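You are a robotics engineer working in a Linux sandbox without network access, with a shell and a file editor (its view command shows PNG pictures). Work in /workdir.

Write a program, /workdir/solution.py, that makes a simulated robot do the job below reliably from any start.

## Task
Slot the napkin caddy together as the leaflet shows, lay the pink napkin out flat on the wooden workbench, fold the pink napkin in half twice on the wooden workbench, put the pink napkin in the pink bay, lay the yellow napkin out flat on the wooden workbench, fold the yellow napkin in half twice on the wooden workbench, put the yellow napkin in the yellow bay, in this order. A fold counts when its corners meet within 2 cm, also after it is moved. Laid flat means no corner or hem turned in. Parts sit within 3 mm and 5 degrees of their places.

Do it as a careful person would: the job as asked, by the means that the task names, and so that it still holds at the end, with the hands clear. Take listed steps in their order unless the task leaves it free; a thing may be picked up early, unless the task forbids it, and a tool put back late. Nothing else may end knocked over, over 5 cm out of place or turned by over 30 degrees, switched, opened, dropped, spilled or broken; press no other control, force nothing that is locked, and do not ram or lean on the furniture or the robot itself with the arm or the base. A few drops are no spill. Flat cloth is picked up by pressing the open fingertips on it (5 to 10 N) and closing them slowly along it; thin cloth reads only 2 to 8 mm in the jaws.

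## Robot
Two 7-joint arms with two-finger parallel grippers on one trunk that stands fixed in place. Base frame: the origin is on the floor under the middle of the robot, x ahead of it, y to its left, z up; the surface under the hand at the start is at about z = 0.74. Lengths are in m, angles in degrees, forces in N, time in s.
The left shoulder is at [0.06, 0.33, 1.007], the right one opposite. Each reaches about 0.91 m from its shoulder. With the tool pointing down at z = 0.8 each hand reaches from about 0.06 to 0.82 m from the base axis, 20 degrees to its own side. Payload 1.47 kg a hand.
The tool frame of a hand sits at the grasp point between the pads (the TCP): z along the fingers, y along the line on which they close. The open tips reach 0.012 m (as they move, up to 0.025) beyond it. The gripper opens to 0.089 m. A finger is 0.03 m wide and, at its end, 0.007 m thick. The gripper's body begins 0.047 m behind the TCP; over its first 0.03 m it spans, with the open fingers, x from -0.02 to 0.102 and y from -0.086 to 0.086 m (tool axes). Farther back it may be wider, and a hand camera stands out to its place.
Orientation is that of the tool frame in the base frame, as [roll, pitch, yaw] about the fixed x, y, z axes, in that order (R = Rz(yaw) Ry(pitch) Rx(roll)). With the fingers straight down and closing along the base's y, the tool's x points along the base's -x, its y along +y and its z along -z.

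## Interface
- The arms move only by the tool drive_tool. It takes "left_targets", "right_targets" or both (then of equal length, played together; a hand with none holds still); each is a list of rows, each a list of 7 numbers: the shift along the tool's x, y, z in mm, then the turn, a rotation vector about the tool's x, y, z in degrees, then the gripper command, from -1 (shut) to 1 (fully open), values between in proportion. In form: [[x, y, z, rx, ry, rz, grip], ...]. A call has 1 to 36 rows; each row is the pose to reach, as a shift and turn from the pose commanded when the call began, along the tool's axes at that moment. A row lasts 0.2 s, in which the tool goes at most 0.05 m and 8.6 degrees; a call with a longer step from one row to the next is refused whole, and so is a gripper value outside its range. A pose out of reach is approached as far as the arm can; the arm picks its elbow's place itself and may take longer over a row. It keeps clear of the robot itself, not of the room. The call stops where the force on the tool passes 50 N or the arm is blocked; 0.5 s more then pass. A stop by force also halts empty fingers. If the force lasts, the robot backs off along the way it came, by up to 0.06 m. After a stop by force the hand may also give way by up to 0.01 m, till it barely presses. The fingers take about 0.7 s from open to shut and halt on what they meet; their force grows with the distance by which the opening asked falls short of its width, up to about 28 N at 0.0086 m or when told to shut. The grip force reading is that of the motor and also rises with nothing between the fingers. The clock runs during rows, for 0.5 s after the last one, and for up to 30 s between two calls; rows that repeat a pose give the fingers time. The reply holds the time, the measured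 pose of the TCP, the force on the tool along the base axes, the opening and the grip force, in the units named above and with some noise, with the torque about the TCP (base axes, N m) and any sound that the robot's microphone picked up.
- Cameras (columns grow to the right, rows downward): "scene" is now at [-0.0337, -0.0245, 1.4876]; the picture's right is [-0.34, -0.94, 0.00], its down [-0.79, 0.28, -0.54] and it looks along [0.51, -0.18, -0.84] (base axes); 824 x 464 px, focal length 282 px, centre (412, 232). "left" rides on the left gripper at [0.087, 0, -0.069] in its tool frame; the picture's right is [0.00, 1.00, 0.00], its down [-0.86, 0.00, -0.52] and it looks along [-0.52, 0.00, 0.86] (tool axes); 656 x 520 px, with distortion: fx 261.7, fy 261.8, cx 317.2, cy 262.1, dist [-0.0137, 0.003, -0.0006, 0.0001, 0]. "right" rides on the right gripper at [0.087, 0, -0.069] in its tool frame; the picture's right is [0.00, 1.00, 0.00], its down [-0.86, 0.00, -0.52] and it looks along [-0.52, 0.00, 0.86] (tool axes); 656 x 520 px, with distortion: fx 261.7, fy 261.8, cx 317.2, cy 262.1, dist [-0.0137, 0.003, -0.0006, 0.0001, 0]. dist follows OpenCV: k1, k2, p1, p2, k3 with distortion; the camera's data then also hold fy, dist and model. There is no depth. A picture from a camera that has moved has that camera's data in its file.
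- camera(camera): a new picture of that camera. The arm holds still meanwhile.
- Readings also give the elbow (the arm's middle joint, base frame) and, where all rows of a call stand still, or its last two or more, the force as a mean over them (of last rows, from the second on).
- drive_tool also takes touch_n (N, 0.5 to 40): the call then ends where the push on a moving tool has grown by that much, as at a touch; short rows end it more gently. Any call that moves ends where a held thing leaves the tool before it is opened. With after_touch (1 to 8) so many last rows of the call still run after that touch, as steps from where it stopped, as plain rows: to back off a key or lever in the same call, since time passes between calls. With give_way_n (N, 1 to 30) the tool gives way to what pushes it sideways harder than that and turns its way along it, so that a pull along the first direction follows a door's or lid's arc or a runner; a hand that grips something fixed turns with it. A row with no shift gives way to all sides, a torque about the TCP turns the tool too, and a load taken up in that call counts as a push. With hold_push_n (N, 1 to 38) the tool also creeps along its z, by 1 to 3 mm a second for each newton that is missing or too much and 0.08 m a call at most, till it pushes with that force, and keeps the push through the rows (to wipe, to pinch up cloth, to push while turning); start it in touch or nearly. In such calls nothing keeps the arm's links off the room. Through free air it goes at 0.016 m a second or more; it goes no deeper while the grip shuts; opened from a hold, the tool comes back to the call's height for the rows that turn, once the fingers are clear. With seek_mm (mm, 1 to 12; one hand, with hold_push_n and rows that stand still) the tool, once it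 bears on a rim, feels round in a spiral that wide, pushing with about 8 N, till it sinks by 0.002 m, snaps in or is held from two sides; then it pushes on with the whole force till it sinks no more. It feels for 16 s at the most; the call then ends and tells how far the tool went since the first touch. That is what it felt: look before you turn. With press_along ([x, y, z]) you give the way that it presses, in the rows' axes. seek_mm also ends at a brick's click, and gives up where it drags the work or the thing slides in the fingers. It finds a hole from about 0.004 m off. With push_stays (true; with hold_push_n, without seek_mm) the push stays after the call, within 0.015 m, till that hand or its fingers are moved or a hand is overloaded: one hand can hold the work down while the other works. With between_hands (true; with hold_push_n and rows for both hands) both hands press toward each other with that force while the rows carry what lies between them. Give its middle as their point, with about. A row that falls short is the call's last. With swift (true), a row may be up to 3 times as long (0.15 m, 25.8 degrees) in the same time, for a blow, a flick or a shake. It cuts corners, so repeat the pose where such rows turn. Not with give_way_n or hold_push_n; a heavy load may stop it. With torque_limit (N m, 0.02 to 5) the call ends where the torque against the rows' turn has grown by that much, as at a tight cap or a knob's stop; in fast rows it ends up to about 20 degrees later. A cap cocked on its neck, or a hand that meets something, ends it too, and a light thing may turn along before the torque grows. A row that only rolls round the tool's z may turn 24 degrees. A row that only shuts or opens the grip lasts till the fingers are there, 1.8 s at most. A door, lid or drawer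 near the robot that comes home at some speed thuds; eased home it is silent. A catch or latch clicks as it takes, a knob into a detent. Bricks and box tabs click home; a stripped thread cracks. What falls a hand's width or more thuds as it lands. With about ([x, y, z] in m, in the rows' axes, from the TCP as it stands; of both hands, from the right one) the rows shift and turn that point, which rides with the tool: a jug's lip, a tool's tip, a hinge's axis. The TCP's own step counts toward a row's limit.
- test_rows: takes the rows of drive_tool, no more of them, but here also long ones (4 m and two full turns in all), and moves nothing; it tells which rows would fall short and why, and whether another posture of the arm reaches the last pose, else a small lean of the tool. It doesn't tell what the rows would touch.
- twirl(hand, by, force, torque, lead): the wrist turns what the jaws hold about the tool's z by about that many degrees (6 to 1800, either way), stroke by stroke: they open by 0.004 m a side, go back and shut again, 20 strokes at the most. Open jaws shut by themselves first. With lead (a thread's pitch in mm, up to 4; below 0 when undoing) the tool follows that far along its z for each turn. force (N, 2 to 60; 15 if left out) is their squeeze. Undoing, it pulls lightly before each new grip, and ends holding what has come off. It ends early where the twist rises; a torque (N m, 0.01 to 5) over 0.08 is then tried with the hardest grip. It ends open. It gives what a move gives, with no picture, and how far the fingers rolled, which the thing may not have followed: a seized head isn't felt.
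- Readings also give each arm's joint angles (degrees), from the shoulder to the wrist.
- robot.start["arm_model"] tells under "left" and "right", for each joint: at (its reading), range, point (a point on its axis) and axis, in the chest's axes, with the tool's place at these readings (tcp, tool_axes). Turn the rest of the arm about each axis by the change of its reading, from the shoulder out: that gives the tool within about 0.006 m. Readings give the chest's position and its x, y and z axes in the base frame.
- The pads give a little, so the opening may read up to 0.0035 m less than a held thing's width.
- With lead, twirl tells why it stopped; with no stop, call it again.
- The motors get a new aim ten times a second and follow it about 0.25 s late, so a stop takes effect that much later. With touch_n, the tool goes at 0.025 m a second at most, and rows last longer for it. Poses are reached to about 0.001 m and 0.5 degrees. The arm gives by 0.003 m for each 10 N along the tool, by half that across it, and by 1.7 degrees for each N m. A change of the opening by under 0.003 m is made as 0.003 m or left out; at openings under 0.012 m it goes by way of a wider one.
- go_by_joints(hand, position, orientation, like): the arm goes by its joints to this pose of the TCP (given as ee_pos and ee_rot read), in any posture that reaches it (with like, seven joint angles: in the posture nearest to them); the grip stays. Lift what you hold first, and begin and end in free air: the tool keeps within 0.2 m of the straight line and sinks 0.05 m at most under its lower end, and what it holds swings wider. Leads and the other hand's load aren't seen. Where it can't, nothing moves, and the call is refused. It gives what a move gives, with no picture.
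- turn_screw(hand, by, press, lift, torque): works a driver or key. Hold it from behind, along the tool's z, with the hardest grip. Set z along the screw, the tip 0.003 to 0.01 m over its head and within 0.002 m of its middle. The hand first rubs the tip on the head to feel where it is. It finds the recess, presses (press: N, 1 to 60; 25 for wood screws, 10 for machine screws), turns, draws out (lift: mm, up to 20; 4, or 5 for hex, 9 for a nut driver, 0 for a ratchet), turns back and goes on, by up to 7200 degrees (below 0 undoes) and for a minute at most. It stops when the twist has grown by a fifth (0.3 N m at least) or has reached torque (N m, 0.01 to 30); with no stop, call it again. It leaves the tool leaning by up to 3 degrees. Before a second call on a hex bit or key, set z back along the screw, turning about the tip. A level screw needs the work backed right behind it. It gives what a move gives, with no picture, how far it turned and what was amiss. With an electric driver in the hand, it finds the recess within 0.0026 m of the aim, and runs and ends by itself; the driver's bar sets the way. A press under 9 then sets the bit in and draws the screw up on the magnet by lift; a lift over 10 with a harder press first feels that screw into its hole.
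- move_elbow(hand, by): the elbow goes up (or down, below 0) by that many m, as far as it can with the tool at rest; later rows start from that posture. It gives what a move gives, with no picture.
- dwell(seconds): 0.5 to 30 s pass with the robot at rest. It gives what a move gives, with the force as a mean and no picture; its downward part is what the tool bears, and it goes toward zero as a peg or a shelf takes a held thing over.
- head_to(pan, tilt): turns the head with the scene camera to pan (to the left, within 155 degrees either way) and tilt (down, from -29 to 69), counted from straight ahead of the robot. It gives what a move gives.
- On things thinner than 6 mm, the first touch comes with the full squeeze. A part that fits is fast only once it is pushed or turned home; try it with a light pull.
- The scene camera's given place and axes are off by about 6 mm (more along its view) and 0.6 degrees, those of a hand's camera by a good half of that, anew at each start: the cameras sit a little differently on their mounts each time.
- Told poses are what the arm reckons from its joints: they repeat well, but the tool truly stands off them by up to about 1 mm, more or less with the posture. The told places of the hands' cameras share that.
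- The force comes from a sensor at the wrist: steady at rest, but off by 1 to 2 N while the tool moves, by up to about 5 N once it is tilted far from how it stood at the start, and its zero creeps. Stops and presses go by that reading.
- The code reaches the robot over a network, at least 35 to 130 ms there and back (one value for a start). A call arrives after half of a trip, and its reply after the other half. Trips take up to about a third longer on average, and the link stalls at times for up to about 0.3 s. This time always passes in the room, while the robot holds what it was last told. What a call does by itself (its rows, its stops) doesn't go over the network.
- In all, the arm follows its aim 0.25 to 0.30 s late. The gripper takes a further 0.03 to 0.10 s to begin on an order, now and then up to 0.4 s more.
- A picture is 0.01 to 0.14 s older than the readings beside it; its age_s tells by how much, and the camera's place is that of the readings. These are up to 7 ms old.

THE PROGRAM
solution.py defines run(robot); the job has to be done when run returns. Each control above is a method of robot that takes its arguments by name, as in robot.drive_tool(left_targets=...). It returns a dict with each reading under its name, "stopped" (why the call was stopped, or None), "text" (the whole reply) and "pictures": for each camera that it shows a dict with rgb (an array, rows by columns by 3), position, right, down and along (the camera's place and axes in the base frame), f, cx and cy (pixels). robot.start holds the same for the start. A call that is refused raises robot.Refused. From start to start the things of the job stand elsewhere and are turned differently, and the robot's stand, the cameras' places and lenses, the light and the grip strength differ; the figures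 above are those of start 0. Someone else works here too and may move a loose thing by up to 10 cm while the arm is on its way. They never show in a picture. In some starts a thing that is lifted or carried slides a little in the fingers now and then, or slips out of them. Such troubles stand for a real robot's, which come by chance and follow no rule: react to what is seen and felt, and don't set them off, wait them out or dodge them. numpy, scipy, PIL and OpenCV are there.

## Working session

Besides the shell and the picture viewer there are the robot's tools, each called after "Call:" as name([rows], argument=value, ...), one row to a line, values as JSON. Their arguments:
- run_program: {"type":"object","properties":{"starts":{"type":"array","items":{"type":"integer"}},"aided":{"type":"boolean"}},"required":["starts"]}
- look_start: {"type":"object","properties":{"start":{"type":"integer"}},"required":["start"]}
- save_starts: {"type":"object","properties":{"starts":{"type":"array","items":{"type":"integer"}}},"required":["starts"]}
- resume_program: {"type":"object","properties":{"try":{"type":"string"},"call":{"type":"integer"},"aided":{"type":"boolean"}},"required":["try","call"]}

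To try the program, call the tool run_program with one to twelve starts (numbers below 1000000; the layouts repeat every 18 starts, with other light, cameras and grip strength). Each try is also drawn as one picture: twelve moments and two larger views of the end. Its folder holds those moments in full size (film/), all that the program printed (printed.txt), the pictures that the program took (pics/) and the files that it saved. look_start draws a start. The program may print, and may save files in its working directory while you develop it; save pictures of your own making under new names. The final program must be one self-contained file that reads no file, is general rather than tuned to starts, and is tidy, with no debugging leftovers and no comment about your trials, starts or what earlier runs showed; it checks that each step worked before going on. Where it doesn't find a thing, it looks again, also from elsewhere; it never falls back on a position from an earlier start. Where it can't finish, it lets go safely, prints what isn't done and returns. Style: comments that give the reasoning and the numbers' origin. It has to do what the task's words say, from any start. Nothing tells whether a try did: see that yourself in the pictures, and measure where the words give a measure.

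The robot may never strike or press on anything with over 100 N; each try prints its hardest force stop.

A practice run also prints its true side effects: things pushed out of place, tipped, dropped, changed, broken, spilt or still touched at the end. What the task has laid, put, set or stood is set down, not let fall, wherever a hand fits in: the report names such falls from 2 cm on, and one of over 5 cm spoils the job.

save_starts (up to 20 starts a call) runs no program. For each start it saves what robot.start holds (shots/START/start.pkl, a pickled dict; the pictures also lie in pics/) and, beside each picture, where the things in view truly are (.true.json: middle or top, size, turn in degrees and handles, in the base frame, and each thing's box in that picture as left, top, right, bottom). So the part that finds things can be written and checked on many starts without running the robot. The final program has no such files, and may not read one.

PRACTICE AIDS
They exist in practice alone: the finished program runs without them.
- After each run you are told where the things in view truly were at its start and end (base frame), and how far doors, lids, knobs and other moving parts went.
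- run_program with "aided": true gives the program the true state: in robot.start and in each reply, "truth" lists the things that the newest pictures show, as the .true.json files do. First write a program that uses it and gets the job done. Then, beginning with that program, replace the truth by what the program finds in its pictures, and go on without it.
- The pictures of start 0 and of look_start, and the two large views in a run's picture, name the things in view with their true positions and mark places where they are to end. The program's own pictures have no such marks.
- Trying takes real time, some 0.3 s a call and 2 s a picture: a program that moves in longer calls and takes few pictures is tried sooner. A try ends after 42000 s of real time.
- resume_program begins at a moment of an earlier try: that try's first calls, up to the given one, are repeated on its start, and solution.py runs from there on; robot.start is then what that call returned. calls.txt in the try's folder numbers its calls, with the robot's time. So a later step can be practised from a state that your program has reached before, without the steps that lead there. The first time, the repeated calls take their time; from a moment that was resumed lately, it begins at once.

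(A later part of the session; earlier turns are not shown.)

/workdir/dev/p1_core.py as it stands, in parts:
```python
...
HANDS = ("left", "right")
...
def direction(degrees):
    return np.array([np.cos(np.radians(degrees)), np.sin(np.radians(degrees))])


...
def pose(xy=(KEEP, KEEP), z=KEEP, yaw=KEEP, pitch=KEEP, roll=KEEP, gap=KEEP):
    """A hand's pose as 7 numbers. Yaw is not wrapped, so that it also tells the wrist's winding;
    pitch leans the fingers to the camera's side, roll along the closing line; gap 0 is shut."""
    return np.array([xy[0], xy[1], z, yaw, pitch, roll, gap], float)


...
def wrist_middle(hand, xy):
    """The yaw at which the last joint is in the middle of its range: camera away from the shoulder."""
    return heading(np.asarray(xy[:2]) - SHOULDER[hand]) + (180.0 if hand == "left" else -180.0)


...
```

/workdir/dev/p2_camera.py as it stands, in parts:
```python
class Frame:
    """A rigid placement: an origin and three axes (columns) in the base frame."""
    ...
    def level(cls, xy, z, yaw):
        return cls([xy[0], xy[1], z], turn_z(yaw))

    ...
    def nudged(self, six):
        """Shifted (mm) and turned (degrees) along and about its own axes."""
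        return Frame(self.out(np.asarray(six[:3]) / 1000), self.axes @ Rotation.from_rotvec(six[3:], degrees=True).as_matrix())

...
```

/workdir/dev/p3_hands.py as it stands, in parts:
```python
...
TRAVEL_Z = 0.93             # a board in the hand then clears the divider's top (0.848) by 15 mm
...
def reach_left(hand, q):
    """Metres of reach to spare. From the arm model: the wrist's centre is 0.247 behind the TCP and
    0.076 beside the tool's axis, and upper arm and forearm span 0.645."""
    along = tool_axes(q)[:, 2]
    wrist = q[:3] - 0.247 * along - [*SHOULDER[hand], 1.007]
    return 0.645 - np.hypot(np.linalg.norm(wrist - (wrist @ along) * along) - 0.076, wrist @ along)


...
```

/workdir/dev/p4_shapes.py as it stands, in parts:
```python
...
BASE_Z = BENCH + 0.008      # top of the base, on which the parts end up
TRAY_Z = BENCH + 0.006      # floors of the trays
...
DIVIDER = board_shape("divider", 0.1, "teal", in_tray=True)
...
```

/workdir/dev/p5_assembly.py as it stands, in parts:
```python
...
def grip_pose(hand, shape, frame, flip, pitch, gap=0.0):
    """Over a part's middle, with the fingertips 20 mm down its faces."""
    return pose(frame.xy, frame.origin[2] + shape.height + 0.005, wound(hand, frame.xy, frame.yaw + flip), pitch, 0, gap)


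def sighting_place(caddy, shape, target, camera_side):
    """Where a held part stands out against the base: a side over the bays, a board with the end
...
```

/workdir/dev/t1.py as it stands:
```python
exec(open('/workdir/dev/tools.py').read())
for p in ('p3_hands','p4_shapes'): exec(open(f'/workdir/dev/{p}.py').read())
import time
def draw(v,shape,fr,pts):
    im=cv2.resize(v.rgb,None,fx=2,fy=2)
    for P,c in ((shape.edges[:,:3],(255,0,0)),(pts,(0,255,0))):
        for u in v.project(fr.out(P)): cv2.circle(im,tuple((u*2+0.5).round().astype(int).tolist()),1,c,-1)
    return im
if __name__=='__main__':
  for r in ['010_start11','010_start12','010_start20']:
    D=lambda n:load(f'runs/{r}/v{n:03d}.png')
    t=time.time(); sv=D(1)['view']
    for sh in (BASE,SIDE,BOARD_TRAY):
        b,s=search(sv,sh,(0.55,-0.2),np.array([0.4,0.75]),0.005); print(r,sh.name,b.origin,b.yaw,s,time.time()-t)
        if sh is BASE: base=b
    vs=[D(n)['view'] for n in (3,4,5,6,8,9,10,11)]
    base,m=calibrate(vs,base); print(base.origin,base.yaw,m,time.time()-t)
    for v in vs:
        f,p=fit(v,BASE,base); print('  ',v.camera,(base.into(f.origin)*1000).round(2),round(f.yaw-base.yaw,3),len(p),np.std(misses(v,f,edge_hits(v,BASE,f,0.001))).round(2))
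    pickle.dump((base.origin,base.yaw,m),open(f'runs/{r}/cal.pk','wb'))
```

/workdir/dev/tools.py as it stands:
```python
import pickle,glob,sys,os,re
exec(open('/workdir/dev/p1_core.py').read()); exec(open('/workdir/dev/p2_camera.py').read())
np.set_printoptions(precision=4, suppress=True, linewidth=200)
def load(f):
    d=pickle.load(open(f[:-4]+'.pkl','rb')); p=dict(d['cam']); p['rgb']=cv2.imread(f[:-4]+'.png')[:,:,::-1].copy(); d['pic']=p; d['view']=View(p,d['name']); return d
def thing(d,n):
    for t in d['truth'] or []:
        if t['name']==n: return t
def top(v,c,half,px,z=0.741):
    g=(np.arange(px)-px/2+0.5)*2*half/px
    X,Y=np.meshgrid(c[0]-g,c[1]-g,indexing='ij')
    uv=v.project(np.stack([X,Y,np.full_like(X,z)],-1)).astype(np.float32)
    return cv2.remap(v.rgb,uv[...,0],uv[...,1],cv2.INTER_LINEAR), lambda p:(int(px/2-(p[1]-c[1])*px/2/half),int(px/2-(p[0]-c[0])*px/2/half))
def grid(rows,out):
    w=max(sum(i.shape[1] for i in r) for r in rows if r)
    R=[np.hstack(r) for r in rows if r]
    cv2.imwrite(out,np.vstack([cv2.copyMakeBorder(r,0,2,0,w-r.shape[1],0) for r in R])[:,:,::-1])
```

Call:
run_program(starts=[36,38,39,41,43,47,49,51], aided=true)

```text
start 36: the program ran to its end; ended at 291 s after 177 calls; force stops 0; side effects: none; picture: runs/015_start36/film.png
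truly, at the start (base frame, m): caddy side middle [0.473, -0.596, 0.762], turned -88.0 degrees; caddy side middle [0.471, -0.546, 0.762], turned 92.0 degrees; caddy end board middle [0.615, -0.133, 0.776], turned -97.0 degrees; caddy end board middle [0.674, -0.14, 0.776], turned -97.0 degrees; caddy divider middle [0.734, -0.148, 0.796], turned -97.0 degrees; pink napkin middle [0.434, 0.223, 0.755], its own corners [[0.406, 0.239, 0.749], [0.371, 0.152, 0.75], [0.509, 0.192, 0.741], [0.485, 0.332, 0.719]], 32% lying open; wooden workbench top [0.648, -0.46, 0.74], turned -90.0 degrees; pink bay top [0.389, -0.39, 0.748], turned -90.0 degrees; yellow napkin middle [0.672, 0.172, 0.76], its own corners [[0.677, 0.279, 0.743], [0.652, 0.215, 0.741], [0.625, 0.058, 0.741], [0.714, 0.199, 0.767]], 20% lying open; yellow bay top [0.556, -0.39, 0.748], turned -90.0 degrees; narrow tray middle [0.472, -0.571, 0.747], turned -88.0 degrees; napkin caddy middle [0.473, -0.39, 0.756], turned -90.0 degrees; board tray middle [0.674, -0.14, 0.751], turned -97.0 degrees
truly, at the end (base frame, m): caddy side middle [0.475, -0.477, 0.764], turned -90.0 degrees; caddy side middle [0.475, -0.303, 0.764], turned 90.0 degrees; caddy end board middle [0.307, -0.39, 0.778], turned -90.0 degrees; caddy end board middle [0.642, -0.389, 0.778], turned -90.0 degrees; caddy divider middle [0.474, -0.391, 0.798], turned -90.0 degrees; pink napkin middle [0.434, 0.223, 0.755], its own corners [[0.406, 0.239, 0.749], [0.371, 0.152, 0.75], [0.509, 0.192, 0.741], [0.485, 0.332, 0.719]], 32% lying open; wooden workbench top [0.648, -0.46, 0.74], turned -90.0 degrees; pink bay top [0.391, -0.39, 0.748], turned -90.0 degrees; yellow napkin middle [0.672, 0.172, 0.76], its own corners [[0.677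, 0.279, 0.743], [0.652, 0.215, 0.741], [0.625, 0.058, 0.741], [0.714, 0.199, 0.767]], 20% lying open; yellow bay top [0.558, -0.39, 0.748], turned -90.0 degrees; narrow tray middle [0.472, -0.571, 0.747], turned -88.0 degrees; napkin caddy middle [0.474, -0.39, 0.756], turned -90.0 degrees

start 38: the program ran to its end; ended at 527 s after 317 calls; force stops 0; side effects: none; picture: runs/015_start38/film.png
truly, at the start (base frame, m): caddy side middle [0.497, -0.35, 0.762], turned -92.0 degrees; caddy side middle [0.498, -0.3, 0.762], turned 88.0 degrees; caddy end board middle [0.596, 0.091, 0.776], turned -96.0 degrees; caddy end board middle [0.655, 0.085, 0.776], turned -96.0 degrees; caddy divider middle [0.715, 0.079, 0.796], turned -96.0 degrees; pink napkin middle [0.417, 0.412, 0.76], its own corners [[0.404, 0.396, 0.748], [0.34, 0.342, 0.742], [0.463, 0.373, 0.741], [0.469, 0.506, 0.741]], 25% lying open; wooden workbench top [0.648, -0.21, 0.74], turned -90.0 degrees; pink bay top [0.389, -0.14, 0.748], turned -90.0 degrees; yellow napkin middle [0.631, 0.355, 0.757], its own corners [[0.664, 0.46, 0.754], [0.644, 0.394, 0.741], [0.56, 0.293, 0.741], [0.672, 0.395, 0.759]], 21% lying open; yellow bay top [0.556, -0.14, 0.748], turned -90.0 degrees; napkin caddy middle [0.473, -0.14, 0.756], turned -90.0 degrees; narrow tray middle [0.498, -0.325, 0.747], turned -92.0 degrees; board tray middle [0.655, 0.085, 0.751], turned -96.0 degrees
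truly, at the end (base frame, m): caddy side middle [0.475, -0.227, 0.764], turned -90.0 degrees; caddy side middle [0.474, -0.053, 0.764], turned 90.0 degrees; caddy end board middle [0.308, -0.142, 0.778], turned -90.0 degrees; caddy end board middle [0.642, -0.138, 0.778], turned -90.0 degrees; caddy divider middle [0.474, -0.14, 0.798], turned -90.0 degrees; pink napkin middle [0.417, 0.412, 0.76], its own corners [[0.404, 0.396, 0.748], [0.34, 0.342, 0.742], [0.463, 0.373, 0.741], [0.469, 0.506, 0.741]], 25% lying open; wooden workbench top [0.648, -0.21, 0.74], turned -90.0 degrees; pink bay top [0.391, -0.14, 0.748], turned -90.0 degrees; yellow napkin middle [0.631, 0.355, 0.757], its own corners [[0.664, 0.46, 0.754], [0.644, 0.394, 0.741], [0.56, 0.293, 0.741], [0.672, 0.395, 0.759]], 21% lying open; yellow bay top [0.558, -0.14, 0.748], turned -90.0 degrees; narrow tray middle [0.498, -0.325, 0.747], turned -92.0 degrees

start 39: the program ran to its end; ended at 305 s after 193 calls; force stops 0; side effects: none; picture: runs/015_start39/film.png
truly, at the start (base frame, m): caddy side middle [0.553, -0.348, 0.762], turned -88.0 degrees; caddy side middle [0.551, -0.298, 0.762], turned 92.0 degrees; caddy end board middle [0.615, 0.111, 0.776], turned -90.0 degrees; caddy end board middle [0.675, 0.111, 0.776], turned -90.0 degrees; caddy divider middle [0.735, 0.111, 0.796], turned -90.0 degrees; pink napkin middle [0.47, 0.436, 0.76], its own corners [[0.451, 0.489, 0.741], [0.429, 0.393, 0.74], [0.532, 0.409, 0.741], [0.48, 0.537, 0.741]], 24% lying open; wooden workbench top [0.698, -0.21, 0.74], turned -90.0 degrees; pink bay top [0.439, -0.14, 0.748], turned -90.0 degrees; yellow napkin middle [0.668, 0.355, 0.759], its own corners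 [[0.716, 0.447, 0.756], [0.672, 0.395, 0.741], [0.582, 0.295, 0.741], [0.718, 0.369, 0.773]], 21% lying open; yellow bay top [0.606, -0.14, 0.748], turned -90.0 degrees; napkin caddy middle [0.523, -0.14, 0.756], turned -90.0 degrees; narrow tray middle [0.552, -0.323, 0.747], turned -88.0 degrees; board tray middle [0.675, 0.111, 0.751], turned -90.0 degrees
truly, at the end (base frame, m): caddy side middle [0.524, -0.226, 0.764], turned -90.0 degrees; caddy side middle [0.524, -0.052, 0.764], turned 90.0 degrees; caddy end board middle [0.358, -0.14, 0.778], turned -90.0 degrees; caddy end board middle [0.692, -0.139, 0.778], turned -90.0 degrees; caddy divider middle [0.524, -0.139, 0.798], turned -90.0 degrees; pink napkin middle [0.47, 0.436, 0.76], its own corners [[0.451, 0.489, 0.741], [0.429, 0.393, 0.74], [0.532, 0.409, 0.741], [0.48, 0.537, 0.741]], 24% lying open; wooden workbench top [0.698, -0.21, 0.74], turned -90.0 degrees; pink bay top [0.441, -0.139, 0.748], turned -90.0 degrees; yellow napkin middle [0.668, 0.355, 0.759], its own corners [[0.716, 0.447, 0.756], [0.672, 0.395, 0.741], [0.582, 0.295, 0.741], [0.718, 0.369, 0.773]], 21% lying open; yellow bay top [0.608, -0.139, 0.748], turned -90.0 degrees; narrow tray middle [0.552, -0.323, 0.747], turned -88.0 degrees

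start 41: the program ran to its end; ended at 304 s after 193 calls; force stops 0; side effects: none; picture: runs/015_start41/film.png
truly, at the start (base frame, m): caddy side middle [0.486, -0.5, 0.762], turned -88.0 degrees; caddy side middle [0.485, -0.45, 0.762], turned 92.0 degrees; caddy end board middle [0.557, -0.025, 0.776], turned -93.0 degrees; caddy end board middle [0.617, -0.027, 0.776], turned -93.0 degrees; caddy divider middle [0.677, -0.03, 0.796], turned -93.0 degrees; pink napkin middle [0.395, 0.307, 0.758], its own corners [[0.366, 0.32, 0.741], [0.319, 0.258, 0.742], [0.416, 0.245, 0.741], [0.452, 0.415, 0.741]], 30% lying open; wooden workbench top [0.648, -0.36, 0.74], turned -90.0 degrees; pink bay top [0.389, -0.29, 0.748], turned -90.0 degrees; yellow napkin middle [0.672, 0.199, 0.758], its own corners [[0.726, 0.293, 0.757], [0.684, 0.239, 0.74], [0.576, 0.145, 0.741], [0.718, 0.195, 0.762]], 23% lying open; yellow bay top [0.556, -0.29, 0.748], turned -90.0 degrees; napkin caddy middle [0.473, -0.29, 0.756], turned -90.0 degrees; board tray middle [0.617, -0.027, 0.751], turned -93.0 degrees; narrow tray middle [0.486, -0.475, 0.747], turned -88.0 degrees
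truly, at the end (base frame, m): caddy side middle [0.475, -0.377, 0.764], turned -90.0 degrees; caddy side middle [0.474, -0.203, 0.764], turned 90.0 degrees; caddy end board middle [0.308, -0.292, 0.778], turned -90.0 degrees; caddy end board middle [0.642, -0.29, 0.778], turned -90.0 degrees; caddy divider middle [0.474, -0.29, 0.798], turned -90.0 degrees; pink napkin middle [0.395, 0.307, 0.758], its own corners [[0.366, 0.32, 0.741], [0.319, 0.258, 0.742], [0.416, 0.245, 0.741], [0.452, 0.415, 0.741]], 30% lying open; wooden workbench top [0.648, -0.36, 0.74], turned -90.0 degrees; pink bay top [0.391, -0.29, 0.748], turned -90.0 degrees; yellow napkin middle [0.672, 0.199, 0.758], its own corners [[0.726, 0.293, 0.757], [0.684, 0.239, 0.74], [0.576, 0.145, 0.741], [0.718, 0.195, 0.762]], 23% lying open; yellow bay top [0.558, -0.29, 0.748], turned -90.0 degrees; narrow tray middle [0.486, -0.475, 0.747], turned -88.0 degrees; napkin caddy middle [0.474, -0.29, 0.756], turned -90.0 degrees

start 43: the program ran to its end; ended at 269 s after 166 calls; force stops 0; side effects: none; picture: runs/015_start43/film.png
truly, at the start (base frame, m): caddy side middle [0.512, -0.466, 0.762], turned -80.0 degrees; caddy side middle [0.504, -0.417, 0.762], turned 100.0 degrees; caddy end board middle [0.614, 0.0, 0.776], turned -82.0 degrees; caddy end board middle [0.673, 0.009, 0.776], turned -82.0 degrees; caddy divider middle [0.733, 0.018, 0.796], turned -82.0 degrees; pink napkin middle [0.356, 0.361, 0.758], its own corners [[0.328, 0.359, 0.741], [0.326, 0.279, 0.742], [0.413, 0.398, 0.74], [0.335, 0.44, 0.741]], 26% lying open; wooden workbench top [0.648, -0.31, 0.74], turned -90.0 degrees; pink bay top [0.389, -0.24, 0.748], turned -90.0 degrees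; yellow napkin middle [0.626, 0.293, 0.754], its own corners [[0.63, 0.404, 0.741], [0.603, 0.331, 0.741], [0.621, 0.192, 0.741], [0.606, 0.198, 0.757]], 28% lying open; yellow bay top [0.556, -0.24, 0.748], turned -90.0 degrees; napkin caddy middle [0.473, -0.24, 0.756], turned -90.0 degrees; narrow tray middle [0.508, -0.442, 0.747], turned -80.0 degrees; board tray middle [0.673, 0.009, 0.751], turned -82.0 degrees
truly, at the end (base frame, m): caddy side middle [0.474, -0.327, 0.764], turned -90.0 degrees; caddy side middle [0.474, -0.153, 0.764], turned 90.0 degrees; caddy end board middle [0.306, -0.242, 0.778], turned -90.0 degrees; caddy end board middle [0.641, -0.24, 0.778], turned -90.0 degrees; caddy divider middle [0.732, 0.017, 0.796], turned -82.0 degrees; pink napkin middle [0.356, 0.361, 0.758], its own corners [[0.328, 0.359, 0.741], [0.326, 0.279, 0.742], [0.413, 0.398, 0.74], [0.335, 0.44, 0.741]], 26% lying open; wooden workbench top [0.648, -0.31, 0.74], turned -90.0 degrees; pink bay top [0.39, -0.24, 0.748], turned -90.0 degrees; yellow napkin middle [0.626, 0.293, 0.754], its own corners [[0.63, 0.404, 0.741], [0.603, 0.331, 0.741], [0.621, 0.192, 0.741], [0.606, 0.198, 0.757]], 28% lying open; yellow bay top [0.557, -0.24, 0.748], turned -90.0 degrees; narrow tray middle [0.508, -0.442, 0.747], turned -80.0 degrees
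FAILED no hand reaches both the divider and its place

start 47: the program ran to its end; ended at 533 s after 321 calls; force stops 0; side effects: none; picture: runs/015_start47/film.png
truly, at the start (base frame, m): caddy side middle [0.468, -0.49, 0.762], turned -90.0 degrees; caddy side middle [0.468, -0.44, 0.762], turned 90.0 degrees; caddy end board middle [0.571, -0.029, 0.776], turned -89.0 degrees; caddy end board middle [0.631, -0.028, 0.776], turned -89.0 degrees; caddy divider middle [0.691, -0.028, 0.796], turned -89.0 degrees; pink napkin middle [0.283, 0.268, 0.763], its own corners [[0.307, 0.266, 0.751], [0.271, 0.194, 0.745], [0.341, 0.222, 0.741], [0.336, 0.329, 0.741]], 21% lying open; wooden workbench top [0.598, -0.36, 0.74], turned -90.0 degrees; pink bay top [0.482, -0.282, 0.748], turned 93.0 degrees; yellow napkin middle [0.485, 0.229, 0.752], its own corners [[0.556, 0.327, 0.752], [0.521, 0.268, 0.741], [0.389, 0.121, 0.741], [0.485, 0.282, 0.756]], 30% lying open; yellow bay top [0.316, -0.29, 0.748], turned 93.0 degrees; napkin caddy middle [0.399, -0.286, 0.756], turned 93.0 degrees; board tray middle [0.631, -0.028, 0.751], turned -89.0 degrees; narrow tray middle [0.468, -0.465, 0.747], turned -90.0 degrees
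truly, at the end (base frame, m): caddy side middle [0.403, -0.373, 0.764], turned -87.0 degrees; caddy side middle [0.394, -0.199, 0.764], turned 93.0 degrees; caddy end board middle [0.565, -0.277, 0.778], turned -87.0 degrees; caddy end board middle [0.63, -0.028, 0.776], turned -89.0 degrees; caddy divider middle [0.69, -0.028, 0.796], turned -89.0 degrees; pink napkin middle [0.283, 0.268, 0.763], its own corners [[0.307, 0.266, 0.751], [0.271, 0.194, 0.745], [0.341, 0.222, 0.741], [0.336, 0.329, 0.741]], 21% lying open; pink bay top [0.482, -0.282, 0.748], turned 93.0 degrees; yellow napkin middle [0.485, 0.229, 0.752], its own corners [[0.556, 0.327, 0.752], [0.521, 0.268, 0.741], [0.389, 0.121, 0.741], [0.485, 0.282, 0.756]], 30% lying open; yellow bay top [0.315, -0.29, 0.748], turned 93.0 degrees; narrow tray middle [0.468, -0.465, 0.747], turned -90.0 degrees; napkin caddy middle [0.399, -0.286, 0.756], turned 93.0 degrees
FAILED the end board could not be fitted

start 49: the program ran to its end; ended at 305 s after 189 calls; force stops 0; side effects: none; picture: runs/015_start49/film.png
truly, at the start (base frame, m): caddy side middle [0.496, -0.418, 0.762], turned -95.0 degrees; caddy side middle [0.5, -0.368, 0.762], turned 85.0 degrees; caddy end board middle [0.596, 0.027, 0.776], turned -78.0 degrees; caddy end board middle [0.654, 0.04, 0.776], turned -78.0 degrees; caddy divider middle [0.713, 0.053, 0.796], turned -78.0 degrees; pink napkin middle [0.358, 0.398, 0.757], its own corners [[0.322, 0.418, 0.741], [0.324, 0.327, 0.744], [0.426, 0.416, 0.741], [0.366, 0.498, 0.741]], 27% lying open; wooden workbench top [0.648, -0.26, 0.74], turned -90.0 degrees; pink bay top [0.39, -0.19, 0.748], turned -90.0 degrees; yellow napkin middle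 [0.614, 0.36, 0.761], its own corners [[0.634, 0.47, 0.753], [0.628, 0.394, 0.741], [0.556, 0.257, 0.741], [0.614, 0.412, 0.778]], 23% lying open; yellow bay top [0.557, -0.19, 0.748], turned -90.0 degrees; napkin caddy middle [0.473, -0.19, 0.756], turned -90.0 degrees; board tray middle [0.654, 0.04, 0.751], turned -78.0 degrees; narrow tray middle [0.498, -0.393, 0.747], turned -95.0 degrees
truly, at the end (base frame, m): caddy side middle [0.475, -0.28, 0.764], turned -89.0 degrees; caddy side middle [0.473, -0.106, 0.764], turned 91.0 degrees; caddy end board middle [0.307, -0.194, 0.778], turned -90.0 degrees; caddy end board middle [0.642, -0.19, 0.778], turned -89.0 degrees; caddy divider middle [0.474, -0.193, 0.798], turned -89.0 degrees; pink napkin middle [0.358, 0.398, 0.757], its own corners [[0.322, 0.418, 0.741], [0.324, 0.327, 0.744], [0.426, 0.416, 0.741], [0.366, 0.498, 0.741]], 27% lying open; wooden workbench top [0.648, -0.26, 0.74], turned -90.0 degrees; pink bay top [0.391, -0.194, 0.748], turned -89.0 degrees; yellow napkin middle [0.614, 0.36, 0.761], its own corners [[0.634, 0.47, 0.753], [0.628, 0.394, 0.741], [0.556, 0.257, 0.741], [0.614, 0.412, 0.778]], 23% lying open; yellow bay top [0.558, -0.192, 0.748], turned -89.0 degrees; narrow tray middle [0.498, -0.393, 0.747], turned -95.0 degrees

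start 51: the program ran to its end; ended at 474 s after 282 calls; force stops 0; side effects: none; picture: runs/015_start51/film.png
truly, at the start (base frame, m): caddy side middle [0.482, -0.497, 0.762], turned -90.0 degrees; caddy side middle [0.482, -0.447, 0.762], turned 90.0 degrees; caddy end board middle [0.57, -0.039, 0.776], turned -90.0 degrees; caddy end board middle [0.63, -0.039, 0.776], turned -90.0 degrees; caddy divider middle [0.69, -0.039, 0.796], turned -90.0 degrees; pink napkin middle [0.375, 0.245, 0.764], its own corners [[0.355, 0.245, 0.741], [0.325, 0.181, 0.743], [0.38, 0.2, 0.741], [0.388, 0.342, 0.741]], 19% lying open; wooden workbench top [0.648, -0.36, 0.74], turned -90.0 degrees; pink bay top [0.389, -0.29, 0.748], turned -90.0 degrees; yellow napkin middle [0.615, 0.284, 0.76], its own corners [[0.643, 0.381, 0.741], [0.617, 0.324, 0.741], [0.561, 0.173, 0.741], [0.643, 0.338, 0.776]], 21% lying open; yellow bay top [0.556, -0.29, 0.748], turned -90.0 degrees; napkin caddy middle [0.473, -0.29, 0.756], turned -90.0 degrees; narrow tray middle [0.482, -0.472, 0.747], turned -90.0 degrees; board tray middle [0.63, -0.039, 0.751], turned -90.0 degrees
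truly, at the end (base frame, m): caddy side middle [0.475, -0.377, 0.764], turned -90.0 degrees; caddy side middle [0.475, -0.203, 0.764], turned 90.0 degrees; caddy end board middle [0.308, -0.291, 0.778], turned -90.0 degrees; caddy end board middle [0.642, -0.29, 0.778], turned -90.0 degrees; caddy divider middle [0.475, -0.29, 0.798], turned -90.0 degrees; pink napkin middle [0.375, 0.245, 0.764], its own corners [[0.355, 0.245, 0.741], [0.325, 0.181, 0.743], [0.38, 0.2, 0.741], [0.388, 0.342, 0.741]], 19% lying open; wooden workbench top [0.648, -0.36, 0.74], turned -90.0 degrees; pink bay top [0.391, -0.29, 0.748], turned -90.0 degrees; yellow napkin middle [0.615, 0.284, 0.76], its own corners [[0.643, 0.381, 0.741], [0.617, 0.324, 0.741], [0.561, 0.173, 0.741], [0.643, 0.338, 0.776]], 21% lying open; yellow bay top [0.558, -0.29, 0.748], turned -90.0 degrees; narrow tray middle [0.482, -0.475, 0.747], turned -89.0 degrees; napkin caddy middle [0.475, -0.29, 0.756], turned -90.0 degrees
```

```bash
cd /workdir; for s in 36 38 39 41 43 47 49 51; do echo "== $s"; grep -E "GRIP|caught|\] top|held" runs/015_start$s/log.txt | sed -E 's/^\[[^]]*\] //; s/([0-9]\.[0-9][0-9])[0-9]+/\1/g; s/ +/ /g' | awk '/^GRIP/{printf "\n%s",$0;n=0;next} /^caught/{n++; if(n<4) printf " | %s",$0; else printf "+";next} /^held/{printf " | h%s %s",$(NF-1),$NF;next} {printf " | %s",$0}' | cut -c1-330; echo; done
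```

```text
== 36

GRIP side right 180 0 | h113 12 | top -0.40
GRIP side right 0 0 | h118 12 | top -0.70
GRIP end board right 180 0 | h42 10 | top -0.40
GRIP end board right 180 0 | h42 10 | top -0.70
GRIP divider right 180 10 | h84 10 | top -0.70

== 38

GRIP side right 180 0 | h122 16 | h123 16
GRIP side right 0 0 | h111 16 | top -0.40
GRIP side right 180 0 | h120 18 | h123 17
GRIP side right 180 0 | h121 16 | h121 17 | caught [0. 0. 0.] [-0.15 -0.15 0.03] -0.00 1.32 -0.05
GRIP side right 180 0 | h119 17 | h124 18
GRIP side right 180 0 | h120 18 | top -0.40
GRIP end board left 0 0 | h47 10 | top -0.50
GRIP end board right 180 20 | h51 10 | top -0.40
GRIP divider left 0 10 | h88 10 | caught [0. 0. 0.] [ 0.21 -0.08 0.24] -0.00 3.24 0.01 | caught [-0.66 0.51 -0.19] [-0.59 1.22 -0.64] 0 1.46 0.08 | top -0.19

== 39

GRIP side right 0 0 | h114 10 | h114 8 | top -0.60
GRIP side right 180 0 | h126 15 | top -0.50
GRIP end board left 0 0 | h46 9 | top -0.80
GRIP end board right 180 30 | h48 10 | caught [0. 0. 0.] [-0.5 1.14 0.49] -0.00 2.5 0.03 | top -0.70
GRIP divider left 0 30 | h75 10 |  l[0.52, -0.14, 0.87][180.0, -0.2, -89.5] F[-0.1, 0.3, -0.2] o0.00 j7=-40 stopped in row 6 (left hand): the held thing left the tool; the commanded pose is now the measured one | top -0.80

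== 41

GRIP side right 0 0 | h116 14 | top -0.70
GRIP side right 180 0 | h118 14 | h120 15 | top -0.50
GRIP end board left 0 0 | h48 10 | caught [0. 0. 0.] [-0.82 -0.75 0.36] -0.00 2.69 -0.05 | top 0.19
GRIP end board right 180 0 | h52 10 | top -0.70
GRIP divider right 180 0 | h96 10 | top -0.90

== 43

GRIP side right 180 0 | h124 14 | top -0.60
GRIP side right 0 0 | h124 16 | top -0.50
GRIP end board left 0 0 | h27 10 | caught [0. 0. 0.] [-0.23 0.24 -0.11] -0.00 1.77 -0.07 | top -0.80
GRIP end board right 180 10 | h51 10 | top -0.60

== 47

GRIP side right 180 0 | h119 15 | top -0.40
GRIP side right 0 0 | h123 18 | h122 18
GRIP side right 0 0 | h126 18 | top -0.60
GRIP end board right 180 0 | h46 10 | h32 10
GRIP end board right 180 0 | h49 10 | top -0.50
GRIP end board right 180 0 | h47 10 | h47 10
GRIP end board right 180 0 | h48 10 | h47 10
GRIP end board right 180 0 | h50 10 | h48 10
GRIP end board right 180 0 | h48 10 | h48 10

== 49

GRIP side right 180 0 | h120 12 | top -0.80
GRIP side right 0 0 | h117 10 | h120 10 | top -0.70
GRIP end board left 0 0 | h65 10 | top -1.00
GRIP end board right 180 10 | h53 10 | top -0.90
GRIP divider left 0 10 | h93 10 | top -0.90

== 51

GRIP side right 180 0 | h118 13 | top -0.50
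GRIP side right 0 0 | h122 14 | h116 13
GRIP side right 0 0 | h122 16 | h122 17
GRIP side right 0 0 | h121 18 | h118 17
GRIP side right 0 0 | h125 18 | h120 13 | top -0.40
GRIP end board left 0 0 | h50 10 | top -0.80
GRIP end board right 180 0 | h39 10 | top -0.40
GRIP divider right 180 10 | h92 10 | top -0.49
```

```bash
cd /workdir; for s in 38 47 51; do echo "== $s"; grep -E "\] down|hold_push" runs/015_start$s/log.txt | sed -E 's/^\[[^]]*\] //; s/([0-9]\.[0-9][0-9])[0-9][0-9][0-9]+/\1/g; s/ +/ /g' | cut -c1-170 | head -14; done; grep -A16 -m1 "\] held" runs/015_start38/log.txt | cut -c18-200
```

```text
== 38
down [-0.0049 0.5308 21.5928 0.0173 -0.0441 -0.1 0. ]
down [ 0.2693 -0.1904 21.7713 -0.169 -0.0632 0.3 0. ]
down [-0.2504 -0.0909 0.0106 0.308 0.0772 0.1 0. ]
 {'hold_push_n': 12, 'press_along': [-0.00, 3.56e-07, 0.99]} r[0.4732, -0.0535, 0.7846][-179.9, -0.4, 0.2] F[-4.59, -3.58, 10.45] o0.0120 j7=40 
down [ 0.0773 0.1727 21.3925 -0.0915 -0.1152 -0. 0. ]
down [ 0.0303 0.1394 21.5958 -0.14 0.0869 -0. 0. ]
down [-0.2749 0.1812 21.1178 -0.0655 0.0838 0.1 0. ]
down [ 0.0481 0.2482 21.7924 -0.3803 -0.0227 0. 0. ]
down [-0.1079 -0.0263 21.6006 -0.0546 -0.079 0.0996 0. ]
down [ 0.2701 -0.1017 21.8482 0.1719 -0.0321 -0.2006 0. ]
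down [ 0.3214 0.186 -0.3326 0.0152 -0.1808 -0.0002 0. ]
 {'hold_push_n': 12, 'press_along': [-0.00, 0.00, 0.99]} r[0.4745, -0.2275, 0.7852][-180.0, 0.0, 0.0] F[-4.39, -1.41, 10.36] o0.0120 j7=17 
down [ 0.0915 -0.4736 0.1 0.0112 -0.1 0.2 0. ]
 {'hold_push_n': 12, 'press_along': [-0.00, 1.11e-16, 0.99]} l[0.3082, -0.1411, 0.8128][-179.8, -0.3, -90.0] F[-2.02, 3.01, 10.58] o0.0080 j7=-16 
== 47
down [ 0.147 0.1004 -0.0806 -0.0752 -0.0313 0. 0. ]
 {'hold_push_n': 12, 'press_along': [-0.00, 0.00, 0.99]} r[0.4051, -0.3727, 0.785][-179.9, 0.0, 2.9] F[-4.72, 0.23, 10.44] o0.0121 j7=-10 
down [-0.0778 0.3071 21.9447 0.0901 0.0407 -0.1001 0. ]
down [ 0.4581 0.0097 22.1876 -0.2177 -0.1679 -0. 0. ]
down [ 0.4538 -0.1766 0.0536 -0.1447 -0.0799 -0.1 0. ]
 {'hold_push_n': 12, 'press_along': [-0.00, 0.00, 0.99]} r[0.3968, -0.1989, 0.7847][-180.0, -0.1, 2.7] F[-5.09, -1.85, 10.98] o0.0121 j7=19 
down [ 1.2128 -0.2115 29. 0.0097 -0.1 -0. 0. ]
down [ 0.0776 -0.5162 32.4 0.0148 0.1 0.1 0. ]
down [ 0.8723 0.4069 -0.2 -0.0872 -0.1 -0.2 0. ]
 {'hold_push_n': 12, 'press_along': [0.0, 0.0, 1.0]} r[0.5671, -0.2777, 0.8129][179.9, 0.1, 92.6] F[-3.42, -0.3, 9.77] o0.0081 j7=-84 
down [ 0.6223 -0.9246 29. -0.0085 0.1 -0.2 0. ]
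down [-0.0472 -0.6425 27.6 0.0576 0. 0.1 0. ]
down [ 0.5427 -0.7316 30. 0.0883 0.2 0.1 0. ]
down [ 0.3837 -0.2478 29.7 -0.0739 -0.2 -0. 0. ]
== 51
down [ 0.2501 -0.3948 -0.1736 -0.1454 0.0241 -0.1002 0. ]
 {'hold_push_n': 12, 'press_along': [0.00, 0.00, 0.99]} r[0.4735, -0.3772, 0.7846][179.9, 0.2, -0.1] F[-4.06, 0.51, 10.21] o0.0121 j7=-5 
down [ 0.2957 -0.6006 21.5905 -0.0714 -0.1218 0.1 0. ]
down [-0.1131 0.3987 21.4331 -0.0574 -0.1235 0.0999 0. ]
down [-0.0167 0.3183 21.8809 0.0528 0.0627 -0.0999 0. ]
down [ 0.0142 -0.4228 21.0797 -0.2291 -0.0002 0.4001 0. ]
down [-0.1655 0.2746 21.3698 0.0273 -0.0124 0. 0. ]
down [ 0.3255 -0.005 21.7968 0.1029 0.0558 0. 0. ]
down [-0.0073 -0.0879 21.5137 -0.0563 -0.0667 -0.0999 0. ]
down [ 0.6375 0.0854 -0.2066 -0.167 0.2196 0. 0. ]
 {'hold_push_n': 12, 'press_along': [0.00, -0.00, 0.99]} r[0.4749, -0.2028, 0.7851][179.9, -0.3, -0.2] F[-4.04, -1.32, 10.09] o0.0121 j7=19 
down [ 0.2472 -0.6439 0.1 -0.1887 0. 0.1 0. ]
 {'hold_push_n': 12, 'press_along': [2.22e-16, -0.00, 0.99]} l[0.3086, -0.2922, 0.8127][-180.0, -0.1, -90.4] F[-1.88, 4.19, 10.11] o0.0079 j7=-19 
down [ 0.551 -0.4818 4.7 0.2649 0.1 -0.3 0. ]
] held [ 0.17  0.78 -0.21] [-0.    0.04  0.03] 122 16
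]     r[0.4733, -0.2275, 0.8137][179.9, -0.4, 0.1] F[-0.26, -0.35, -1.16] o0.0120 j7=16 
]     r[0.4734, -0.2274, 0.8107][179.9, -0.4, 0.1] F[-0.29, -0.48, -0.81] o0.0120 j7=16 
]     r[0.4734, -0.2276, 0.8082][179.9, -0.4, 0.1] F[-0.16, -0.34, -0.72] o0.0120 j7=16 
]     r[0.4737, -0.2275, 0.8069][179.9, -0.4, 0.1] F[-0.35, -0.26, -0.81] o0.0120 j7=16 
]    {'touch_n': 8} r[0.4731, -0.2274, 0.8061][179.9, -0.3, 0.1] F[-1.0, -0.8, 0.1] o0.0120 j7=16 stopped in row 3 (right hand): the force on the tool changed by as much as was asked;
] down [-0.0049  0.5308 21.5928  0.0173 -0.0441 -0.1     0.    ]
]     r[0.4728, -0.1932, 0.8296][179.9, -0.4, 0.1] F[0.15, -0.33, -1.36] o0.0120 j7=20 
]    pic v017 right
] base [-0.32 -0.14  0.  ] 0.003284741804918466
] held [-0.35 -0.76  0.28] [-0.    0.02  0.12] 123 16
]     r[0.4728, -0.2276, 0.8132][-179.6, -0.3, -0.2] F[-0.08, -0.47, -1.26] o0.0120 j7=15 
]     r[0.4732, -0.2274, 0.81][-179.6, -0.3, -0.3] F[-0.31, -0.09, -0.85] o0.0120 j7=15 
]     r[0.4732, -0.2274, 0.8088][-179.6, -0.3, -0.3] F[-0.44, -0.11, -0.79] o0.0120 j7=15 
]     r[0.4735, -0.2274, 0.8062][-179.6, -0.3, -0.2] F[-0.29, -0.27, -0.68] o0.0120 j7=16 
]    {'touch_n': 8} r[0.4734, -0.2275, 0.806][-179.7, -0.3, -0.2] F[-0.4, -0.6, -0.1] o0.0120 j7=16 stopped in row 3 (right hand): the force on the tool changed by as much as was aske
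] down [ 0.2693 -0.1904 21.7713 -0.169  -0.0632  0.3     0.    ]
```

```bash
cd /workdir; grep -A14 -m1 "held.* 47 10" runs/015_start47/log.txt | cut -c18-300; grep -B3 -A3 "left the tool" runs/015_start*/log.txt | cut -c1-220 | head -30;  grep -E "held" runs/015_start47/log.txt | cut -c18-100 | tail -11
```

```text
0] held [-0.57 -0.93 -0.  ] [-0.    0.    0.14] 47 10
1]     r[0.2322, -0.2946, 0.8494][180.0, -0.1, 92.7] F[-0.09, 0.08, -0.55] o0.0081 j7=-86 
2]     r[0.2332, -0.2947, 0.8473][180.0, -0.1, 92.7] F[-0.13, 0.11, -0.61] o0.0081 j7=-89 
3]     r[0.2333, -0.2948, 0.8444][180.0, -0.1, 92.7] F[-0.12, 0.13, -0.67] o0.0081 j7=-94 
4]     r[0.2333, -0.2948, 0.8424][180.0, -0.1, 92.7] F[-0.14, 0.28, -0.59] o0.0081 j7=-96 
5]    {'touch_n': 8} r[0.2332, -0.2947, 0.8421][179.9, -0.1, 92.7] F[0.1, 0.0, -0.8] o0.0081 j7=-97  right hand out of reach, approached as far as the arm can: row 2 (row 2: the arm would meet the robot's body; short by 0.007 m and 0.0 degrees)
5] down [ 0.6223 -0.9246 29.     -0.0085  0.1    -0.2     0.    ]
6]     r[0.472, -0.341, 0.8573][180.0, 0.0, 92.7] F[0.17, -0.01, -0.94] o0.0081 j7=-95 
7]    pic v041 right
7] base [-0.08  0.13  0.  ] -0.02797355893764575
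7] held [0.04 0.09 0.  ] [-0.    0.   -0.06] 47 10
8]     r[0.2323, -0.2942, 0.8497][-179.7, 0.0, 92.7] F[0.0, 0.13, -0.37] o0.0081 j7=-96 
9]     r[0.2323, -0.2943, 0.8476][-179.7, 0.0, 92.7] F[-0.15, 0.06, -0.6] o0.0081 j7=-96 
0]     r[0.2325, -0.2941, 0.845][-179.7, 0.0, 92.7] F[-0.04, 0.03, -0.75] o0.0081 j7=-96 
1]     r[0.2326, -0.2941, 0.8428][-179.8, 0.0, 92.8] F[0.54, 0.28, -0.46] o0.0081 j7=-96 
runs/015_start39/log.txt-[  666  292.8 c184]    {'hold_push_n': 12, 'press_along': [-0.4999999999999998, -2.220446049250313e-16, 0.8660254037844386]} l[0.526, -0.1414, 0.8533][-179.8, -30.2, -90.0] F[-2.31, 3.04, 9.36] o
runs/015_start39/log.txt-[  672  294.2 c185]     l[0.526, -0.1412, 0.8533][-179.9, -30.3, -90.0] F[-0.12, 0.33, -0.13] o0.0301 j7=-64 
runs/015_start39/log.txt-[  674  294.9 c186]     l[0.5255, -0.1409, 0.8759][180.0, -29.8, -89.9] F[0.1, 0.3, 0.2] o0.0301 j7=-62 
runs/015_start39/log.txt:[  681  296.7 c187]     l[0.5258, -0.1405, 0.8761][180.0, -0.2, -89.5] F[-0.1, 0.3, -0.2] o0.0000 j7=-40 stopped in row 6 (left hand): the held thing left the tool; the commanded pose is now the 
runs/015_start39/log.txt-[  684  297.9 c188]    {'touch_n': 10} l[0.5277, -0.1403, 0.8722][-179.6, -0.4, -89.5] F[-0.6, 3.1, 8.9] o0.0000 j7=-40 
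runs/015_start39/log.txt-[  684  297.9 c188] top -0.8000000000000229
runs/015_start39/log.txt-[  688  298.9 c189]     l[0.5259, -0.1405, 0.8931][-179.9, -0.2, -89.6] F[0.0, 0.8, 0.2] o0.0000 j7=-40 
1] held [-0.44 -1.58 -0.  ] [-0.   -0.    0.16] 46 10
8] held [-0.05 -1.45 -0.  ] [-0.   -0.    1.61] 32 10
3] held [ 0.46 -1.38  0.  ] [-0.  -0.   0.3] 49 10
0] held [-0.57 -0.93 -0.  ] [-0.    0.    0.14] 47 10
7] held [0.04 0.09 0.  ] [-0.    0.   -0.06] 47 10
4] held [ 1.75 -1.22  0.  ] [ 0.   -0.    0.08] 48 10
1] held [0.15 0.39 0.  ] [-0.    0.   -0.13] 47 10
8] held [ 0.03 -1.6   0.  ] [-0.    0.    0.08] 50 10
5] held [ 0.43  0.36 -0.  ] [ 0.    0.   -0.27] 48 10
2] held [ 0.78 -1.44 -0.  ] [ 0.   -0.    0.21] 48 10
9] held [ 0.23  0.22 -0.  ] [ 0.    0.   -0.11] 48 10
```

```bash
cd /workdir; cat > dev/t3.py <<'EOF'
__name__='x'; exec(open('/workdir/dev/t1.py').read()); log=print; exec(open('/workdir/dev/p5_assembly.py').read())
caddy=Frame.level((0.474,-0.24),BASE_Z,0); src=Frame.level((0.733,0.018),TRAY_Z,98)
for yaw in (90,-90):
  target=caddy.nudged([0,0,0,0,0,yaw])
  for hand in HANDS:
    for flip in (0,180):
      for pitch in (0,20,40):
        sighted = sighting_place(caddy, DIVIDER, target, -direction(target.yaw + flip))
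        poses = [grip_pose(hand, DIVIDER, frame, flip, pitch) for frame in (src, sighted, target)]+[grip_pose(hand, DIVIDER, target, flip, 0)]
        if yaw==90: print(hand,flip,pitch,[(round(min(reach_left(hand,pose(q,z,*q[3:])) for z in (q[2],TRAVEL_Z)),3),int(q[3]-wrist_middle(hand,q))) for q in poses])
EOF
python3 dev/t3.py | sed 's/np.float64//g'
```

```text
left 0 0 [((-0.042), -57), ((0.08), -34), ((-0.006), -35), ((-0.006), -35)]
left 0 20 [((0.004), -57), ((0.152), -34), ((0.064), -35), ((-0.006), -35)]
left 0 40 [((0.042), -57), ((0.213), -34), ((0.123), -35), ((-0.006), -35)]
left 180 0 [((-0.042), 122), ((-0.019), 151), ((-0.006), 144), ((-0.006), 144)]
left 180 20 [((-0.091), 122), ((-0.097), 151), ((-0.079), 144), ((-0.006), 144)]
left 180 40 [((-0.138), 122), ((-0.169), 151), ((-0.145), 144), ((-0.006), 144)]
right 0 0 [((-0.058), -109), ((0.301), -113), ((0.258), -102), ((0.258), -102)]
right 0 20 [((-0.088), -109), ((0.264), -113), ((0.237), -102), ((0.258), -102)]
right 0 40 [((-0.118), -109), ((0.228), -113), ((0.213), -102), ((0.258), -102)]
right 180 0 [((-0.058), 70), ((0.327), 85), ((0.258), 77), ((0.258), 77)]
right 180 20 [((-0.03), 70), ((0.331), 85), ((0.274), 77), ((0.258), 77)]
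right 180 40 [((-0.009), 70), ((0.327), 85), ((0.282), 77), ((0.258), 77)]
```

```bash
cd /workdir; grep -E " c18[2-8]\]" runs/015_start39/log.txt | cut -c18-420; python3 - <<'EOF'
import json,glob
for s in range(18):
    f=glob.glob(f'shots/{s}/**/*scene*.true.json',recursive=True)[0]; T=json.load(open(f)); T=T if isinstance(T,list) else T['things']
    g=lambda n:[t for t in T if t['name']==n]
    c=lambda n:[(t.get('centre') or t.get('top'))[:2]+[t.get('turn_deg',t.get('yaw_deg',t.get('turn')))] for t in g(n)]
    print(s,c('wooden workbench'),c('napkin caddy'),c('caddy divider'),c('pink napkin'),c('yellow napkin'))
EOF
```

```text
2]     l[0.5254, -0.1409, 0.8827][179.9, -29.9, -89.9] F[0.03, 0.25, -1.03] o0.0080 j7=-62 
3]    {'touch_n': 8} l[0.5258, -0.1413, 0.8535][179.9, -30.0, -89.9] F[-1.5, 2.2, 5.5] o0.0080 j7=-64 
3] down [ 0.9584 -0.3332  0.3    -0.0593  0.     -0.1     0.    ]
4]    {'hold_push_n': 12, 'press_along': [-0.4999999999999998, -2.220446049250313e-16, 0.8660254037844386]} l[0.526, -0.1414, 0.8533][-179.8, -30.2, -90.0] F[-2.31, 3.04, 9.36] o0.0080 j7=-64 
5]     l[0.526, -0.1412, 0.8533][-179.9, -30.3, -90.0] F[-0.12, 0.33, -0.13] o0.0301 j7=-64 
6]     l[0.5255, -0.1409, 0.8759][180.0, -29.8, -89.9] F[0.1, 0.3, 0.2] o0.0301 j7=-62 
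7]     l[0.5258, -0.1405, 0.8761][180.0, -0.2, -89.5] F[-0.1, 0.3, -0.2] o0.0000 j7=-40 stopped in row 6 (left hand): the held thing left the tool; the commanded pose is now the measured one
8]    {'touch_n': 10} l[0.5277, -0.1403, 0.8722][-179.6, -0.4, -89.5] F[-0.6, 3.1, 8.9] o0.0000 j7=-40 
8] top -0.8000000000000229
0 [[0.648, -0.46, None]] [[0.473, -0.39, None]] [[0.734, -0.148, None]] [[0.435, 0.223, None]] [[0.672, 0.172, None]]
1 [[0.648, -0.36, None]] [[0.473, -0.29, None]] [[0.701, -0.06, None]] [[0.404, 0.218, None]] [[0.616, 0.237, None]]
2 [[0.648, -0.21, None]] [[0.473, -0.14, None]] [[0.715, 0.079, None]] [[0.417, 0.412, None]] [[0.631, 0.355, None]]
3 [[0.698, -0.21, None]] [[0.523, -0.14, None]] [[0.735, 0.111, None]] [[0.47, 0.436, None]] [[0.668, 0.355, None]]
4 [[0.648, -0.36, None]] [[0.538, -0.255, None]] [[0.71, -0.027, None]] [[0.421, 0.315, None]] [[0.653, 0.235, None]]
5 [[0.648, -0.36, None]] [[0.473, -0.29, None]] [[0.677, -0.03, None]] [[0.395, 0.307, None]] [[0.672, 0.199, None]]
6 [[0.648, -0.36, None]] [[0.473, -0.29, None]] [[0.714, -0.023, None]] [[0.404, 0.313, None]] [[0.631, 0.215, None]]
7 [[0.648, -0.31, None]] [[0.473, -0.24, None]] [[0.733, 0.018, None]] [[0.356, 0.361, None]] [[0.626, 0.293, None]]
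8 [[0.598, -0.31, None]] [[0.398, -0.217, None]] [[0.638, 0.029, None]] [[0.339, 0.346, None]] [[0.577, 0.254, None]]
9 [[0.598, -0.31, None]] [[0.554, -0.228, None]] [[0.683, 0.005, None]] [[0.346, 0.275, None]] [[0.566, 0.237, None]]
10 [[0.598, -0.31, None]] [[0.423, -0.24, None]] [[0.663, -0.02, None]] [[0.345, 0.291, None]] [[0.61, 0.263, None]]
11 [[0.598, -0.36, None]] [[0.399, -0.286, None]] [[0.691, -0.028, None]] [[0.283, 0.268, None]] [[0.485, 0.229, None]]
12 [[0.598, -0.51, None]] [[0.448, -0.416, None]] [[0.663, -0.17, None]] [[0.377, 0.083, None]] [[0.571, 0.121, None]]
13 [[0.648, -0.26, None]] [[0.473, -0.19, None]] [[0.713, 0.052, None]] [[0.358, 0.397, None]] [[0.614, 0.359, None]]
14 [[0.698, -0.31, None]] [[0.523, -0.24, None]] [[0.765, -0.005, None]] [[0.451, 0.324, None]] [[0.725, 0.288, None]]
15 [[0.648, -0.36, None]] [[0.473, -0.29, None]] [[0.69, -0.039, None]] [[0.375, 0.245, None]] [[0.615, 0.284, None]]
16 [[0.598, -0.31, None]] [[0.423, -0.24, None]] [[0.659, -0.001, None]] [[0.344, 0.329, None]] [[0.544, 0.315, None]]
17 [[0.598, -0.31, None]] [[0.423, -0.24, None]] [[0.667, 0.009, None]] [[0.35, 0.296, None]] [[0.605, 0.267, None]]
```

```bash
cd /workdir; for s in 36 39; do grep -h -B2 -A2 "hold_push" runs/015_start$s/log.txt | grep -v "\] down" | sed -E "s/'press_along[^}]*//; s/^\[[^]]*\] +//; s/stopped in.*/STOP/; s/\[[-0-9.]+, [-0-9.]+, ([0-9.]+)\]\[[^]]*\] F\[[-0-9.]+, [-0-9.]+, ([-0-9.]+)\].*j7=[-0-9]+/ z\1 F\2/" | tr '\n' ' ' | sed 's/--/\n/g'; echo; done; grep -h -B1 -A6 "hold_push" runs/008_start8/log.txt | grep -v -E "TRUTH|pic" | cut -c20-130 | head -12
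```

```text
{'touch_n': 8} r z0.7853 F-0.1 STOP {'hold_push_n': 12, } r z0.7853 F10.35  r z0.7853 F0.14  r z0.8115 F-0.1  
 {'touch_n': 8} r z0.785 F0.1 STOP {'hold_push_n': 12, } r z0.7849 F10.69  r z0.7849 F0.12  r z0.8123 F-0.2  
 {'touch_n': 8} r z0.8129 F0.3 STOP {'hold_push_n': 12, } r z0.8129 F10.65  r z0.8129 F0.08  r z0.8412 F-0.4  
 {'touch_n': 8} r z0.8148 F0.3 STOP {'hold_push_n': 12, } r z0.8147 F10.72  r z0.8147 F0.11  r z0.8369 F-0.2  
 {'touch_n': 8} r z0.8533 F-0.6 STOP {'hold_push_n': 12, } r z0.8531 F10.35  r z0.853 F-0.44  r z0.8786 F-0.6  
{'touch_n': 8} r z0.7845 F5.9  {'hold_push_n': 12, } r z0.7844 F10.94  r z0.7845 F0.19  r z0.8098 F0.2  
 {'touch_n': 8} r z0.785 F0.4 STOP {'hold_push_n': 12, } r z0.7849 F10.53  r z0.7849 F0.49  r z0.8112 F0.3  
 {'touch_n': 8} l z0.8134 F-0.3 STOP {'hold_push_n': 12, } l z0.8134 F9.84  l z0.8133 F-0.03  l z0.8376 F0.1  
 {'touch_n': 8} r z0.8178 F6.3  {'hold_push_n': 12, } r z0.8178 F10.74  r z0.8177 F0.07  r z0.8372 F0.4  
 {'touch_n': 8} l z0.8535 F5.5  {'hold_push_n': 12, } l z0.8533 F9.36  l z0.8533 F-0.13  l z0.8759 F0.2  
  {'hold_push_n': 6} l[0.2472, 0.0428, 0.7661][-179.7, 0.3, 176.5] F[0.13, -0.33, 5.43] o0.0021 j7=-124 
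   l[0.2448, 0.0454, 0.8076][-179.9, 0.2, 176.5] F[0.2, -0.2, -0.2] o0.0021 j7=-132 
   l[0.2444, 0.0257, 0.7926][-179.9, 0.2, 176.5] F[0.6, -0.3, -0.1] o0.0021 j7=-126 

   {'hold_push_n': 6} l[0.2304, 0.2221, 0.7658][179.8, 0.2, -177.6] F[-0.03, -0.32, 5.27] o0.0021 j7=-100 
    l[0.229, 0.2228, 0.8077][179.7, 0.1, -177.6] F[0.5, -0.2, -0.3] o0.0021 j7=-104 
    l[0.2292, 0.2405, 0.7923][179.8, 0.0, -177.6] F[0.5, -0.2, 0.1] o0.0021 j7=-108 

   {'hold_push_n': 6} l[0.2218, 0.045, 0.766][-179.8, -0.1, -49.6] F[-0.13, -0.17, 5.31] o0.0021 j7=12 
    l[0.2201, 0.0486, 0.8076][-179.7, 0.1, -49.5] F[0.1, 0.0, -0.6] o0.0021 j7=21 
    l[0.2078, 0.0344, 0.7918][-179.7, 0.1, -49.5] F[0.5, 0.0, -0.1] o0.0021 j7=21 
```

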